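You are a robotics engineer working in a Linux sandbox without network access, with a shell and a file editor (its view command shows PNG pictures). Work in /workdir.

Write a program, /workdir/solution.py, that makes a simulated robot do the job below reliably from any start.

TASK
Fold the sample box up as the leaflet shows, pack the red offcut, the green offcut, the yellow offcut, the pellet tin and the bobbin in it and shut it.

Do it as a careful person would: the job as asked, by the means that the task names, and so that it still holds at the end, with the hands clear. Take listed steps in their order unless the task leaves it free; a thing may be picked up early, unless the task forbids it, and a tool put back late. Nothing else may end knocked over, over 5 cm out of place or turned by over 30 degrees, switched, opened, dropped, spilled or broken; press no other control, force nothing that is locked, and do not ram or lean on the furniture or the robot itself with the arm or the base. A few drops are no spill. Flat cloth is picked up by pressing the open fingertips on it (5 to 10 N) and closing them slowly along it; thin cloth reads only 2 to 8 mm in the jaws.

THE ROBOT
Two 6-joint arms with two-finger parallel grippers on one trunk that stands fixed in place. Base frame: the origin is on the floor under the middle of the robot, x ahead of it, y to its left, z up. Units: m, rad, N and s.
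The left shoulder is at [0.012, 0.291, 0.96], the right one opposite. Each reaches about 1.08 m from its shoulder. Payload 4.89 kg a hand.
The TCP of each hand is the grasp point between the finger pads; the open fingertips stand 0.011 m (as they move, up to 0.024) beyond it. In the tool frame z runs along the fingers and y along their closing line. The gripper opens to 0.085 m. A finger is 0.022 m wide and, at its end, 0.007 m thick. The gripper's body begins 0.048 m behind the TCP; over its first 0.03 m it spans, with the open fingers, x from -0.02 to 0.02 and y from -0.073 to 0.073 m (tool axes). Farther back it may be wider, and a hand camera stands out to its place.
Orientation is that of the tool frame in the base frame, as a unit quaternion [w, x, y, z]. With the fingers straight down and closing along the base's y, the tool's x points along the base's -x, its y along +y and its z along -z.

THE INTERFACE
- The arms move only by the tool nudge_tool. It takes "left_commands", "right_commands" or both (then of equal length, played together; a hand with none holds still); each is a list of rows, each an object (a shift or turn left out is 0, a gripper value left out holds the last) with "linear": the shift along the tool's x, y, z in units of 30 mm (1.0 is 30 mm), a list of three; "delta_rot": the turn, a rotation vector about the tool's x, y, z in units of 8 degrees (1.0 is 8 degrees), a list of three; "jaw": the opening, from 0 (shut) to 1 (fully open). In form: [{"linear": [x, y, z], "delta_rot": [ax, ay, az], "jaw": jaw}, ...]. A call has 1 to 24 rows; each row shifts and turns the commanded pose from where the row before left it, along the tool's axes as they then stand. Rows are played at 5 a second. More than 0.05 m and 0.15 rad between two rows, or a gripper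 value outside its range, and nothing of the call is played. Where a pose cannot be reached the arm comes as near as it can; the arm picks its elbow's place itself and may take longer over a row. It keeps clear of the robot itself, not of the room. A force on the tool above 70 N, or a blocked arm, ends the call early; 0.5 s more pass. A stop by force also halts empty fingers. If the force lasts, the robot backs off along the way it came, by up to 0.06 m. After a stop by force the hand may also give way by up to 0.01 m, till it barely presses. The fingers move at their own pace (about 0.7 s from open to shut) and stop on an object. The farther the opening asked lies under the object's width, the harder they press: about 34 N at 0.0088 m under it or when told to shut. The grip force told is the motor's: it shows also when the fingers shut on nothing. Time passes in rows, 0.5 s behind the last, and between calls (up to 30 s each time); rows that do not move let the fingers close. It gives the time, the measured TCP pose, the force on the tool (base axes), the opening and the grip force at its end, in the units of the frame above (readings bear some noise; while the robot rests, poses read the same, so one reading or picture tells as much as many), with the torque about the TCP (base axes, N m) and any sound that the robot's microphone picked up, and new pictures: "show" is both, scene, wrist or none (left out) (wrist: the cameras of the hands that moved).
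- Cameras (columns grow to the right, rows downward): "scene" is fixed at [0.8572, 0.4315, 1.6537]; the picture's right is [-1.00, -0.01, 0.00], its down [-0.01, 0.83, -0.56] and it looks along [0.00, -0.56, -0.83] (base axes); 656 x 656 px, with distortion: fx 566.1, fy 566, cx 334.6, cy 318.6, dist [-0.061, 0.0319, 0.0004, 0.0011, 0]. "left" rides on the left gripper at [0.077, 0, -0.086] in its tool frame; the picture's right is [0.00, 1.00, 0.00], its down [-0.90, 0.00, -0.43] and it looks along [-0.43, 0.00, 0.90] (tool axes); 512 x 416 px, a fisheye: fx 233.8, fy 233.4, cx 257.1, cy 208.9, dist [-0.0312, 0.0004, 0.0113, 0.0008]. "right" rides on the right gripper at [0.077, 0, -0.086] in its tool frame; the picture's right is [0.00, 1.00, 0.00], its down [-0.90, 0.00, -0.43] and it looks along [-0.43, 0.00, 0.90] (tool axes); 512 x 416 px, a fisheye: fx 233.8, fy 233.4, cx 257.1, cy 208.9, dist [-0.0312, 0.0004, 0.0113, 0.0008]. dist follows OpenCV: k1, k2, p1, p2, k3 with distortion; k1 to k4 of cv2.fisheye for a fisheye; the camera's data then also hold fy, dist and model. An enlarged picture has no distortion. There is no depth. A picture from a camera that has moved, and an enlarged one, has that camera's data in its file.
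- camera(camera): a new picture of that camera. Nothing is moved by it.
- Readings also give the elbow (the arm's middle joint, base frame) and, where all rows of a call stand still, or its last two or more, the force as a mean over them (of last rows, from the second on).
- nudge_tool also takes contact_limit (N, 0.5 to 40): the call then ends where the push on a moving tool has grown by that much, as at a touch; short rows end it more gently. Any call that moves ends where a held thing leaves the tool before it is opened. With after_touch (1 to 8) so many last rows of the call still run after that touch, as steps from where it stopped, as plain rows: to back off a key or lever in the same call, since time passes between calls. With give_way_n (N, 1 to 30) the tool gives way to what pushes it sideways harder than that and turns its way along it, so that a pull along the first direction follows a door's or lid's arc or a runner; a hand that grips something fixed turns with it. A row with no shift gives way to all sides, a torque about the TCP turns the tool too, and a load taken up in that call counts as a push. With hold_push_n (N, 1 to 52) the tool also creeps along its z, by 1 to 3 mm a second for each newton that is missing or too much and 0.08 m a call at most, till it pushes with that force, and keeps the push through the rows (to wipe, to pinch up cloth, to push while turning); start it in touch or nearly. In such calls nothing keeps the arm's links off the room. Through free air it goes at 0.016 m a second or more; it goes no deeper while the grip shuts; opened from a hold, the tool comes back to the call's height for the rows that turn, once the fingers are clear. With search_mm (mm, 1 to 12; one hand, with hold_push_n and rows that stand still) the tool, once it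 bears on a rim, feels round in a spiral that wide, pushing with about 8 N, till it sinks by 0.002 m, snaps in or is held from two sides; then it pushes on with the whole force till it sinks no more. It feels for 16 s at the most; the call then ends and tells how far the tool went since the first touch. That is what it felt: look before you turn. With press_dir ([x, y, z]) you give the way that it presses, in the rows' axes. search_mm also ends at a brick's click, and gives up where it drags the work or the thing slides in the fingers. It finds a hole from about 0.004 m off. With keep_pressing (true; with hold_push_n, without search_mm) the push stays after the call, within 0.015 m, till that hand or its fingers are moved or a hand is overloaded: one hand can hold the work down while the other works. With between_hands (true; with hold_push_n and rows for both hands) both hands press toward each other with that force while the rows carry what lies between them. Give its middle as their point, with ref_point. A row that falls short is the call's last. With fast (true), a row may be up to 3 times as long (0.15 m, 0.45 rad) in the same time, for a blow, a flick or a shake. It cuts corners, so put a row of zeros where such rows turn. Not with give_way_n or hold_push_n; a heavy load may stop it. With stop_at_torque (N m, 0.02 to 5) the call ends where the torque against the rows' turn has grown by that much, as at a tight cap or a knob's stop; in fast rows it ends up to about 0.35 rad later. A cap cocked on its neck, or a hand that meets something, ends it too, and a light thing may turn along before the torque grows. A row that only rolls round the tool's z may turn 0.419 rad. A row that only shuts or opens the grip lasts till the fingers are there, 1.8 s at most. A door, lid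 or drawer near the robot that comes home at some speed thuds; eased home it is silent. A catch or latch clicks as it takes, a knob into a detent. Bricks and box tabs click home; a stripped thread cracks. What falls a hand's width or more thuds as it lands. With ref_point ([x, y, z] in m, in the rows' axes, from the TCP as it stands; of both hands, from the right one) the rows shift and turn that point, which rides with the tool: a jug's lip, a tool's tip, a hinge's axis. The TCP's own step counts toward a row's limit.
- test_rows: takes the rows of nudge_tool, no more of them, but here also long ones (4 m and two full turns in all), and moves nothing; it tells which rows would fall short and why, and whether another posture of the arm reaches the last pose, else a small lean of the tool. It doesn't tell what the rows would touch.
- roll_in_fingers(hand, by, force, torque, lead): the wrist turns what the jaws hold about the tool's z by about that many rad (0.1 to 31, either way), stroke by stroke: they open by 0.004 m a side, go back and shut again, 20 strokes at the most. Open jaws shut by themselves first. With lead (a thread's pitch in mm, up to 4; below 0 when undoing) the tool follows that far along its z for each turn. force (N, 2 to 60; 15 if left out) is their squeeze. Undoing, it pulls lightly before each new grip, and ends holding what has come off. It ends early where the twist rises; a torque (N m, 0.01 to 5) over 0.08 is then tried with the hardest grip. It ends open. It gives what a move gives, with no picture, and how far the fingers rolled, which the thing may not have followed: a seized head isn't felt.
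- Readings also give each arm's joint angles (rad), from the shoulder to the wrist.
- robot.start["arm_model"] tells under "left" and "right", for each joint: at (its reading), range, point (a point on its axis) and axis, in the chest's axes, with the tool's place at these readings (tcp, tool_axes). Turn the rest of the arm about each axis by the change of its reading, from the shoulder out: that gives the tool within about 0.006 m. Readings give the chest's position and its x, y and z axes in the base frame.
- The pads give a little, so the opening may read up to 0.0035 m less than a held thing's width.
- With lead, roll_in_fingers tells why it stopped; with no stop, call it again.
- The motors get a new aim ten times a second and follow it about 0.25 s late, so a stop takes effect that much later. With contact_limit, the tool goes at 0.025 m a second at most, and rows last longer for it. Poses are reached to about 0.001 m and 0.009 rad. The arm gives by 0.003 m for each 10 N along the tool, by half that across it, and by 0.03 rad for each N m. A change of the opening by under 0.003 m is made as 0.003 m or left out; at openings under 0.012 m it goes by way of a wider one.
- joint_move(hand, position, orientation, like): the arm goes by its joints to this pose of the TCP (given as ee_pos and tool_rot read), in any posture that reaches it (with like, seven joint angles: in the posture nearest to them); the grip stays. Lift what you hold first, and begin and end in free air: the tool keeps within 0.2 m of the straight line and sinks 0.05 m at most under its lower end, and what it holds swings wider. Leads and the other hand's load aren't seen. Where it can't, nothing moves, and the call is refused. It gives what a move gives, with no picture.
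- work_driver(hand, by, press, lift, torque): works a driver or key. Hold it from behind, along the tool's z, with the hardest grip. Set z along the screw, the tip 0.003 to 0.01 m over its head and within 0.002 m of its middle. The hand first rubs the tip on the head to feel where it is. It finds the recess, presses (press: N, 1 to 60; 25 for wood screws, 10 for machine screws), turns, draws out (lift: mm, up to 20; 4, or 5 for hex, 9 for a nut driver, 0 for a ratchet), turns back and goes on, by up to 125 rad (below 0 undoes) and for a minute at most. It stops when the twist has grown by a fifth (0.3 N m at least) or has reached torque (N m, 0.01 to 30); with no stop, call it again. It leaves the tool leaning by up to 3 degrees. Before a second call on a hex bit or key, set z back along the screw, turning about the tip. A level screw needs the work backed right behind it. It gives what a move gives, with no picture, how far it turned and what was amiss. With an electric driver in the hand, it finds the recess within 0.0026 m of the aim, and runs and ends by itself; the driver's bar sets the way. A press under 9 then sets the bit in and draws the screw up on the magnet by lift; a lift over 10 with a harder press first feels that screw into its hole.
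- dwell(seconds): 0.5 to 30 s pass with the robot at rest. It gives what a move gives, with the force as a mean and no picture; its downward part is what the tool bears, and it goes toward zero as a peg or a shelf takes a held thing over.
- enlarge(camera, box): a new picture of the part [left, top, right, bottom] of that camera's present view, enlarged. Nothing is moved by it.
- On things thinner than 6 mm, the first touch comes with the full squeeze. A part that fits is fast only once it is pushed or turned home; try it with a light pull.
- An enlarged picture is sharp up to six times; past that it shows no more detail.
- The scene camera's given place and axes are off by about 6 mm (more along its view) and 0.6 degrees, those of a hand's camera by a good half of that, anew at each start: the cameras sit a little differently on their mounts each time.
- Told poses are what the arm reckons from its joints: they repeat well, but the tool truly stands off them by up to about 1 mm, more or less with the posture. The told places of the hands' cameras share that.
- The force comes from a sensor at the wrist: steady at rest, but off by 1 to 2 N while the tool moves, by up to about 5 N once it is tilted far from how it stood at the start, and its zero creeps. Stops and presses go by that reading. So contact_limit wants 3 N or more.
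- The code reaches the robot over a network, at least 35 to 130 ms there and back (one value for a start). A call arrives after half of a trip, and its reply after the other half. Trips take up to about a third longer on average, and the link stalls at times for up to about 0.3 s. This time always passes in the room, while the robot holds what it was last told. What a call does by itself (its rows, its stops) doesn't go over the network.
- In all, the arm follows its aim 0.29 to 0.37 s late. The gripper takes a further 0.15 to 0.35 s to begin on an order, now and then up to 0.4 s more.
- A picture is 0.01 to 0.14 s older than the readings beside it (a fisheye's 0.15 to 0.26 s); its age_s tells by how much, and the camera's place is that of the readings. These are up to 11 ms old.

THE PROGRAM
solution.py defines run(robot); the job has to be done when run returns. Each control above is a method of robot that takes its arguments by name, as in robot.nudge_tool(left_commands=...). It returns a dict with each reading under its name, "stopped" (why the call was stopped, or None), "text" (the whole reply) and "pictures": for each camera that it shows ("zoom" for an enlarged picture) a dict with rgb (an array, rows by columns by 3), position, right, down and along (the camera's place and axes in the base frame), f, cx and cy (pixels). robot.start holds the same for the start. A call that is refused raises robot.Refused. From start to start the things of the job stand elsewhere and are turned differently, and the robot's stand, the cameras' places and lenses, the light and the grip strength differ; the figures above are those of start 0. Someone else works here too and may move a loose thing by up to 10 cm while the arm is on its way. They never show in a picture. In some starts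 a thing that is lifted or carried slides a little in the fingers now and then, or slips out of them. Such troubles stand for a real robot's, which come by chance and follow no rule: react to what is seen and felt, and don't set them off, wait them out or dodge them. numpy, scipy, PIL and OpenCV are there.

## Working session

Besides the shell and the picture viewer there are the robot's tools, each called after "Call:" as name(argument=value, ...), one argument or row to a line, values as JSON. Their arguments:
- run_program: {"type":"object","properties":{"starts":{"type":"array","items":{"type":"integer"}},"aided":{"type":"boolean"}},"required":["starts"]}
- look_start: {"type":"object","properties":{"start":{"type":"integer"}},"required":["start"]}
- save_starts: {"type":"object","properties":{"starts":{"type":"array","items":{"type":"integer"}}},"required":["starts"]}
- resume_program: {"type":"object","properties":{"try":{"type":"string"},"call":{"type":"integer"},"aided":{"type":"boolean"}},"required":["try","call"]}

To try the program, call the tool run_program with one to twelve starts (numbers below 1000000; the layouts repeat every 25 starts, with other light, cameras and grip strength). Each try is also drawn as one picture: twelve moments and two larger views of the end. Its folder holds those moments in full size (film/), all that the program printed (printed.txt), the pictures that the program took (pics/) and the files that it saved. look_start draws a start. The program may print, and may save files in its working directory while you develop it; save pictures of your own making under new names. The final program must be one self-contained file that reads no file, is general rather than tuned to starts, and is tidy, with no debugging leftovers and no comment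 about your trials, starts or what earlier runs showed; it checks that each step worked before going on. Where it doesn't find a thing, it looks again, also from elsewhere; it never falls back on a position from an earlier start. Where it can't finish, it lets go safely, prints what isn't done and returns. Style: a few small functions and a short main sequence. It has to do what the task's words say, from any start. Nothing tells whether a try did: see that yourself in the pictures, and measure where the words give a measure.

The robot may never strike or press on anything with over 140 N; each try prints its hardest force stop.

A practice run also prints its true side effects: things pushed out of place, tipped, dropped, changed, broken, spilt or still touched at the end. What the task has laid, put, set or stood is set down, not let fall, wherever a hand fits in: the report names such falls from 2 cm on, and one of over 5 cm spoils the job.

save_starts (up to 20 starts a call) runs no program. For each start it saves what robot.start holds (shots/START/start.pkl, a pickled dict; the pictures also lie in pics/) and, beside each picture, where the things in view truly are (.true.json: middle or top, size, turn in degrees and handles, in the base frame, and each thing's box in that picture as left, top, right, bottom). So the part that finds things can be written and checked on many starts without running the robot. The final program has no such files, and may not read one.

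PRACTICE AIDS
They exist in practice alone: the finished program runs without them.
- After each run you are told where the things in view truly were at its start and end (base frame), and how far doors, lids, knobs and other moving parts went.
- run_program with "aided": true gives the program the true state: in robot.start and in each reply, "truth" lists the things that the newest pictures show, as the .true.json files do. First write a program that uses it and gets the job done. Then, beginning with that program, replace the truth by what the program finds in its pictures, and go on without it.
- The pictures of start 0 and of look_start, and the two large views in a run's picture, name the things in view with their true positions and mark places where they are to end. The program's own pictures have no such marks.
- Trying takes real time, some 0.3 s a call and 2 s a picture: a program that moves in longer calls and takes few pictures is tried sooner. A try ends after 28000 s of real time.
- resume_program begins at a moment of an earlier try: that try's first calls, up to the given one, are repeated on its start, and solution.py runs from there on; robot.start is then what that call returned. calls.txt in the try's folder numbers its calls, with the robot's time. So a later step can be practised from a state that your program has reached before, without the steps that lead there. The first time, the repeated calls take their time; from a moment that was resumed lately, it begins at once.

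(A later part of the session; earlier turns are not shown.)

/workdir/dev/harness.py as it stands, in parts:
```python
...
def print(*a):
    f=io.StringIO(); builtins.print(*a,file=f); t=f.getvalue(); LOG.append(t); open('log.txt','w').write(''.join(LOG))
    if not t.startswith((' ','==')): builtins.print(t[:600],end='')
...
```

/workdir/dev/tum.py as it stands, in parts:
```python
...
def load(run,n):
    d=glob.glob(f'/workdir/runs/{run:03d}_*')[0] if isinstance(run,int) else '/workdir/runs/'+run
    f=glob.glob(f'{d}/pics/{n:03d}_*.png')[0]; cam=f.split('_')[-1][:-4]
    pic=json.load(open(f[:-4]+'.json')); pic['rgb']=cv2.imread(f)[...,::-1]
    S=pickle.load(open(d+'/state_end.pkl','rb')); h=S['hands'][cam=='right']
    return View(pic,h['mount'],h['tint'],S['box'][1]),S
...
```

View /workdir/pics/sheet.png

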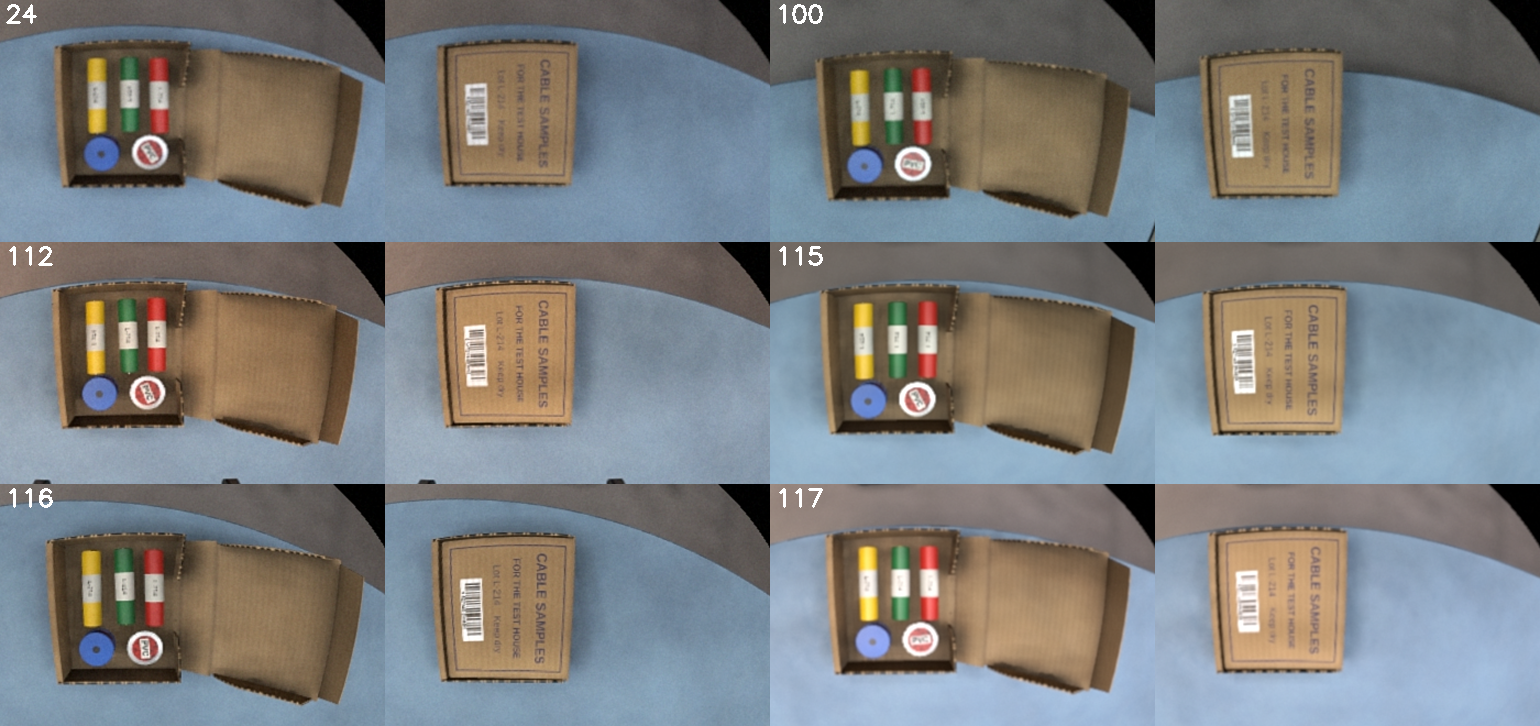

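```bash
cd /workdir && ls runs/100_start117 && ls runs/100_start117/pics | grep png | head -40 && head -60 runs/100_start117/calls.txt | cut -c1-220; cat runs/099_start22/printed.txt; grep -n "not in the fingers" -B32 -A14 solution.py | sed -n 1,120p
```

```text
calls.txt
film
film.png
pics
printed.txt
solution.py
000_left.png
000_right.png
000_scene.png
003_left.png
004_right.png
007_left.png
013_left.png
016_left.png
018_left.png
022_right.png
025_right.png
027_right.png
031_left.png
032_right.png
036_right.png
050_right.png
064_right.png
077_right.png
087_right.png
097_right.png
100_left.png
110_left.png
111_right.png
115_right.png
124_right.png
128_left.png
143_right.png
155_right.png
161_left.png
172_left.png
174_left.png
186_left.png
188_left.png
198_left.png
208_left.png
212_left.png
218_right.png
228_right.png
238_right.png
242_left.png
1 2.1 s nudge_tool
2 3.8 s nudge_tool
3 3.8 s camera
4 4.0 s camera
5 6.8 s nudge_tool
6 6.8 s camera
7 8.5 s nudge_tool
8 10.6 s nudge_tool
9 11.9 s nudge_tool
10 15.2 s nudge_tool
11 15.2 s camera
12 18.6 s nudge_tool
13 18.6 s camera
14 22.0 s nudge_tool
15 22.0 s camera
16 24.4 s nudge_tool
17 28.2 s nudge_tool
18 28.2 s camera
19 31.6 s nudge_tool
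20 31.7 s camera
21 35.1 s nudge_tool
22 35.1 s camera
23 40.0 s nudge_tool
24 42.5 s nudge_tool
25 42.5 s camera
26 42.6 s camera
27 49.0 s nudge_tool
28 52.0 s nudge_tool
29 52.0 s camera
30 54.5 s nudge_tool
31 57.4 s nudge_tool
32 59.1 s nudge_tool
33 60.4 s nudge_tool
34 63.4 s nudge_tool
35 66.3 s nudge_tool
36 67.8 s nudge_tool
37 69.3 s nudge_tool
38 72.0 s nudge_tool
39 72.0 s camera
40 73.4 s nudge_tool
41 76.3 s nudge_tool
42 78.7 s nudge_tool
43 80.0 s nudge_tool
44 82.2 s nudge_tool
45 85.1 s nudge_tool
46 86.6 s nudge_tool
47 88.1 s nudge_tool
48 91.4 s nudge_tool
49 95.3 s nudge_tool
50 95.3 s camera
51 97.4 s nudge_tool
52 99.2 s nudge_tool
53 102.7 s nudge_tool
54 104.6 s nudge_tool
55 110.1 s nudge_tool
56 111.0 s nudge_tool
57 112.7 s nudge_tool
58 116.0 s nudge_tool
59 116.0 s camera
60 118.7 s nudge_tool
packing the bobbin: right hand stopped in row 5 (right hand): the held thing left the tool; the commanded pose is now the measured one
The box is folded, packed and shut.
1091-            latched = {'front wall': 89.5, 'wall top': 94.5, 'inner wall': 84.7, side(NEAR): 90.8, side(FAR): 90.8,
1092-                       ear(NEAR, FRONT): 90, ear(FAR, FRONT): 90}
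1093-            job.box = job.box.changed(angles=latched)
1094-            job.firm.update(latched)
1095-            return job.look(hand)
1096-    job.look(hand)
1097-    job.go(hand, job.box.aim((0, -72, 64), upright(-X), 40))
1098-    hand.descend(job.box.aim((0, -72, 8), upright(-X), 40))
1099-    pinch_front_wall(job)
1100-    raise Trouble('the tabs have not clicked')
1101-
1102-
1103-def raise_back_wall(job):
1104-    """Take the lid by its flap and stand it upright with the back wall; let go, it stays ajar."""
1105-    hand = job.left
1106-
1107-    def on_flap(angle, width=0, back=0):
1108-        swing, slant = turn(X, angle), turn(X, max(25, 40 - angle / 3))
1109-        axes = slant @ turn(X, -90) @ turn(Y, -12) @ upright(-X)
1110-        tip = PANELS['back wall'].hinge + swing @ (vec(-45, 202, 0) + 26 * slant @ Y - back * axes[:, 2])
1111-        return (*job.box.aim(tip, swing @ axes)[:2], width)
1112-
1113-    def action():
1114-        angle = job.box.angles['back wall']
1115-        if job.box.angles['flap'] < 10:
1116-            pry(job, hand, Crease(job.box, 'flap', 0, -X), 41.7)
1117-            job.box = job.box.changed(angles={'flap': 21})
1118-        job.go(hand, on_flap(angle, 40, 55))
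1119-        hand.descend(on_flap(angle, 40, 7))
1120-        hand.move(*[on_flap(angle, 14, back) for back in (7, 7, 7, 3, 0)])
1121-        hand.grip(0)
1122-        if not 1.5 < hand.opening() < 6:
1123:            raise Trouble('the flap is not in the fingers')
1124-        hand.move(*[on_flap(a) for a in [*np.arange(angle, 97, 5), *[97] * 10]])
1125-        hand.move(*[on_flap(a) for a in range(97, 38, -7)])
1126-        hand.grip(40)
1127-        hand.move(on_flap(41, 40, 55), step=20)
1128-        return {'back wall': 38}
1129-
1130-    job.pin(job.right, 14, 'back wall', lean=28)
1131-    fold(job, hand, 'back wall', 30, action, y=220)
1132-
1133-
1134-def crease_lid(job, name):
1135-    """Bend a wing flat, so that it stays square, or the flap less far, so that it will press on the front wall.
1136-
1137-    The lid is held on the table for this, and the empty box rocks up on its back edge."""
--
1316-    hand.rise(50)
1317-    thing.foot = thing.foot + 37 * ahead
1318-
1319-
1320-def set_upright(job, thing):
1321-    """See how a tin or bobbin has fallen, first from high up, and bring it to stand on either face."""
1322-    if thing.lying or not thing.upset:
1323-        return
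1324-    for height in [300] + [150] * 6:
1325-        hand, expected = carrier(job, thing), thing.foot
1326-        job.stand_aside(hand.partner)
1327-        job.hover(hand, job.box.to_local(expected) + (0, -77 * hand.end, height), hand.end * Y)
1328-        toppled = lies_toppled(job, hand, thing)
1329-        if height == 150 and np.linalg.norm(thing.foot - expected) < 15:
1330-            if not toppled:
1331-                break
1332-            tip_over(job, hand, thing)
1333-    thing.upset = False
1334-
1335-
1336-def holds(hand, thing):
1337-    return abs(hand.opening() - thing.width) < 4
1338-
1339-
1340-def pick(job, thing, hand=None):
1341-    set_upright(job, thing)
1342-    hand, grasp = approach(job, thing, hand)
1343-    job.go(hand, grasp.at(thing.foot, grasp.opening, back=50))
1344-    hand.descend(grasp.at(thing.foot, grasp.opening))
1345-    hand.grip(0)
1346-    if not holds(hand, thing):
1347-        hand.grip(max(grasp.opening, hand.opening() + 8))
1348:        raise Trouble(f'the {thing.name} is not in the fingers')
1349-    hand.load, thing.packed = grasp, False
1350-    hand.move((hand.aim[0] + 25 * unit(Z - grasp.axes[:, 2]), *hand.aim[1:]), step=12)
1351-    return hand
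1352-
1353-
1354-def set_down(job, hand, foot, axes):
1355-    """Lower the held thing until it stands, let go and draw back."""
1356-    grasp, thing = hand.load, hand.load.thing
1357-    job.go(hand, grasp.at(foot + 36 * Z, 0, axes=axes))
1358-    if not holds(hand, thing):
1359-        raise Trouble(f'the {thing.name} has slipped out')
1360-    hand.move(grasp.at(foot - 2 * Z, 0, axes=axes), step=4, contact_limit=4)
1361-    if hand.pose()[0][2] > grasp.at(foot + 12 * Z, 0, axes=axes)[0][2]:
1362-        raise Trouble(f'the {thing.name} meets something on its way down')
```

```bash
cd /workdir && python3 - <<'E'
from PIL import Image, ImageDraw
names=['007_left','013_left','016_left','018_left','022_right','025_right','027_right','031_left','032_right','036_right','050_right','064_right']
W=Image.new('RGB',(4*448,3*364))
for i,n in enumerate(names):
    im=Image.open(f'runs/100_start117/pics/{n}.png').convert('RGB').resize((448,364))
    ImageDraw.Draw(im).text((5,5),n,fill=(255,255,0))
    W.paste(im,((i%4)*448,(i//4)*364))
W.save('pics/miss117.png')
E
```

```text
(no output)
```

View /workdir/pics/miss117.png

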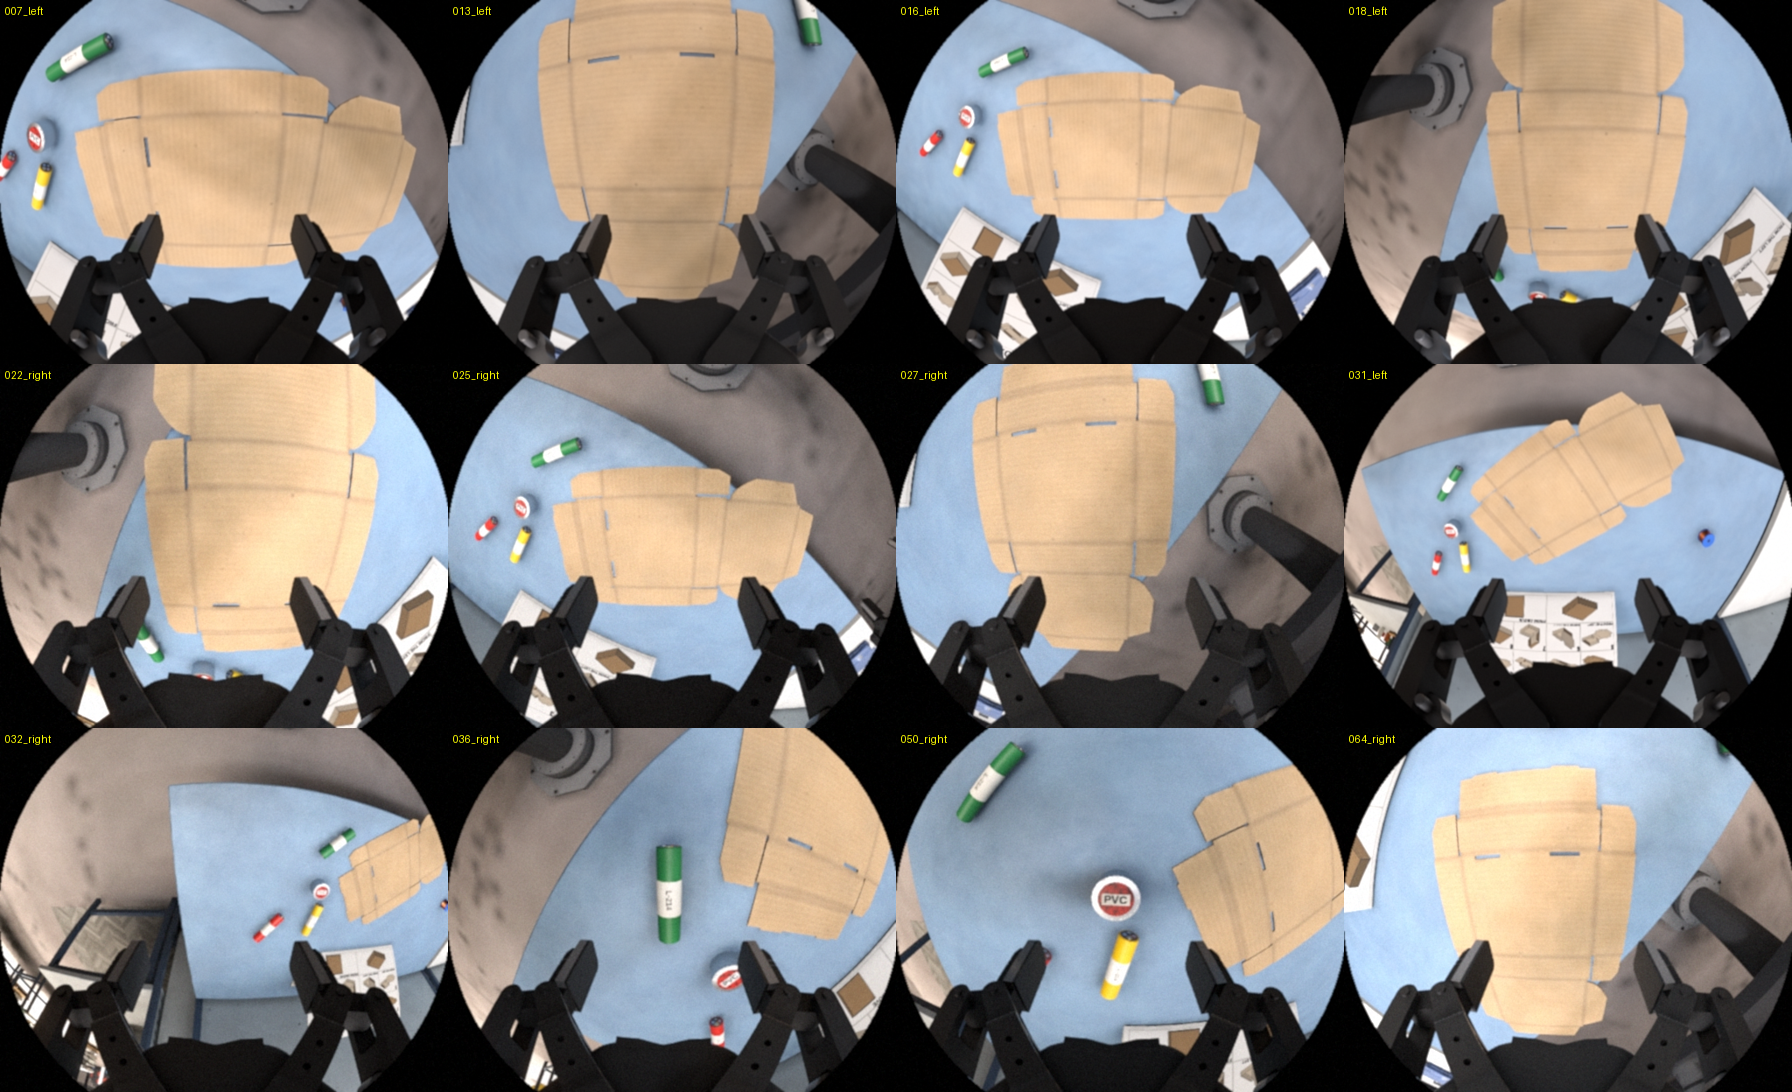

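```bash
cd /workdir && python3 - <<'E'
from PIL import Image, ImageDraw
import json
names=['100_left','110_left','128_left','161_left','172_left','174_left','186_left','188_left','198_left','208_left','212_left','242_left']
W=Image.new('RGB',(4*448,3*364))
for i,n in enumerate(names):
    im=Image.open(f'runs/100_start117/pics/{n}.png').convert('RGB').resize((448,364))
    ImageDraw.Draw(im).text((5,5),n,fill=(255,255,0))
    W.paste(im,((i%4)*448,(i//4)*364))
    try:
        j=json.load(open(f'runs/100_start117/pics/{n}.json')); print(n,j.get('position'),j.get('right'))
    except Exception as e: print(n,e)
W.save('pics/miss117b.png')
E
```

```text
100_left [0.7692, 0.6612, 0.9479] [-0.0331, 0.9994, -0.0011]
110_left [0.5896, 0.2711, 1.1621] [0.0022, 1.0, 0.002]
128_left [0.6831, 0.7083, 0.9508] [-0.0027, 1.0, 0.0026]
161_left [0.6807, 0.2372, 0.9974] [1.0, 0.0013, -0.0002]
172_left [0.6771, 0.2359, 0.9979] [0.9999, 0.0071, 0.0132]
174_left [0.6877, 0.2365, 0.9977] [0.9998, -0.0184, -0.0017]
186_left [0.6903, 0.2362, 0.9969] [0.9998, -0.0145, -0.0141]
188_left [0.6847, 0.2359, 0.9978] [1.0, -0.008, 0.0023]
198_left [0.684, 0.2356, 0.998] [1.0, -0.0017, 0.001]
208_left [0.6852, 0.2364, 0.9969] [1.0, -0.0022, -0.0029]
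212_left [0.6845, 0.2357, 0.998] [1.0, -0.0018, -0.0035]
242_left [0.6885, 0.2366, 0.9983] [0.9999, -0.0103, -0.0033]
```

View /workdir/pics/miss117b.png

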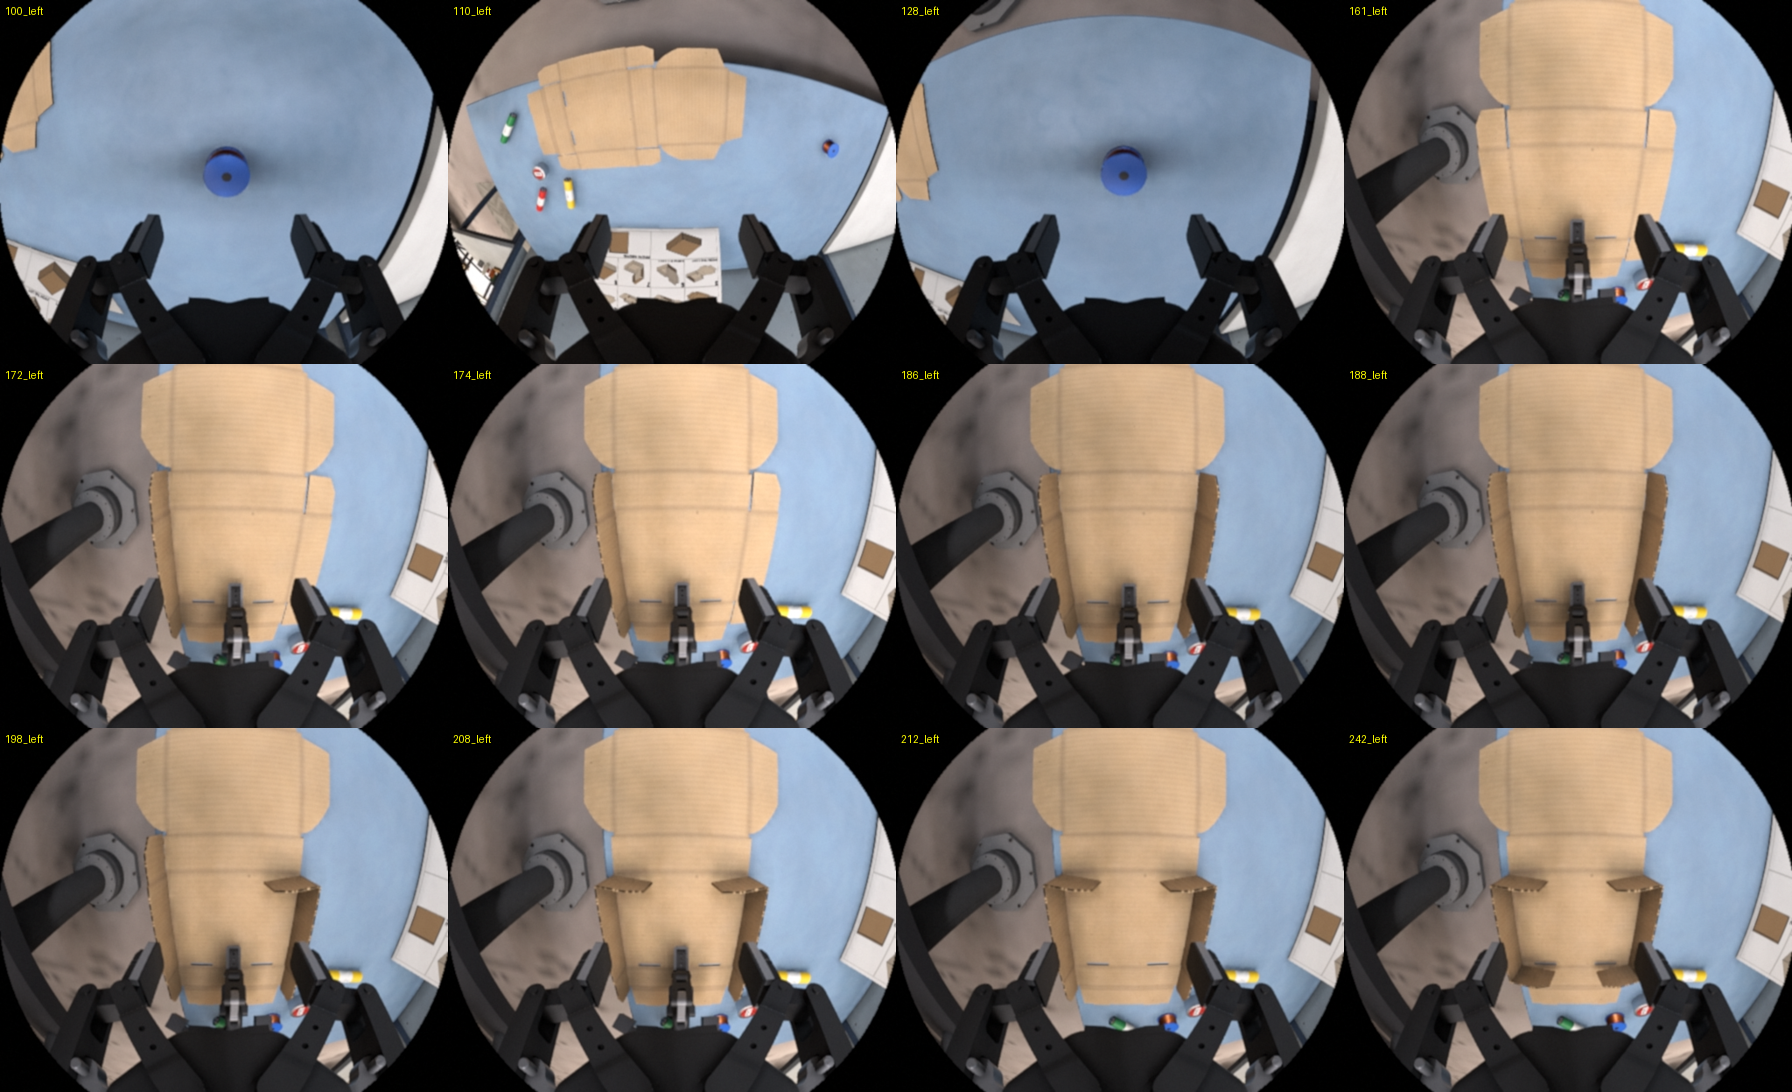

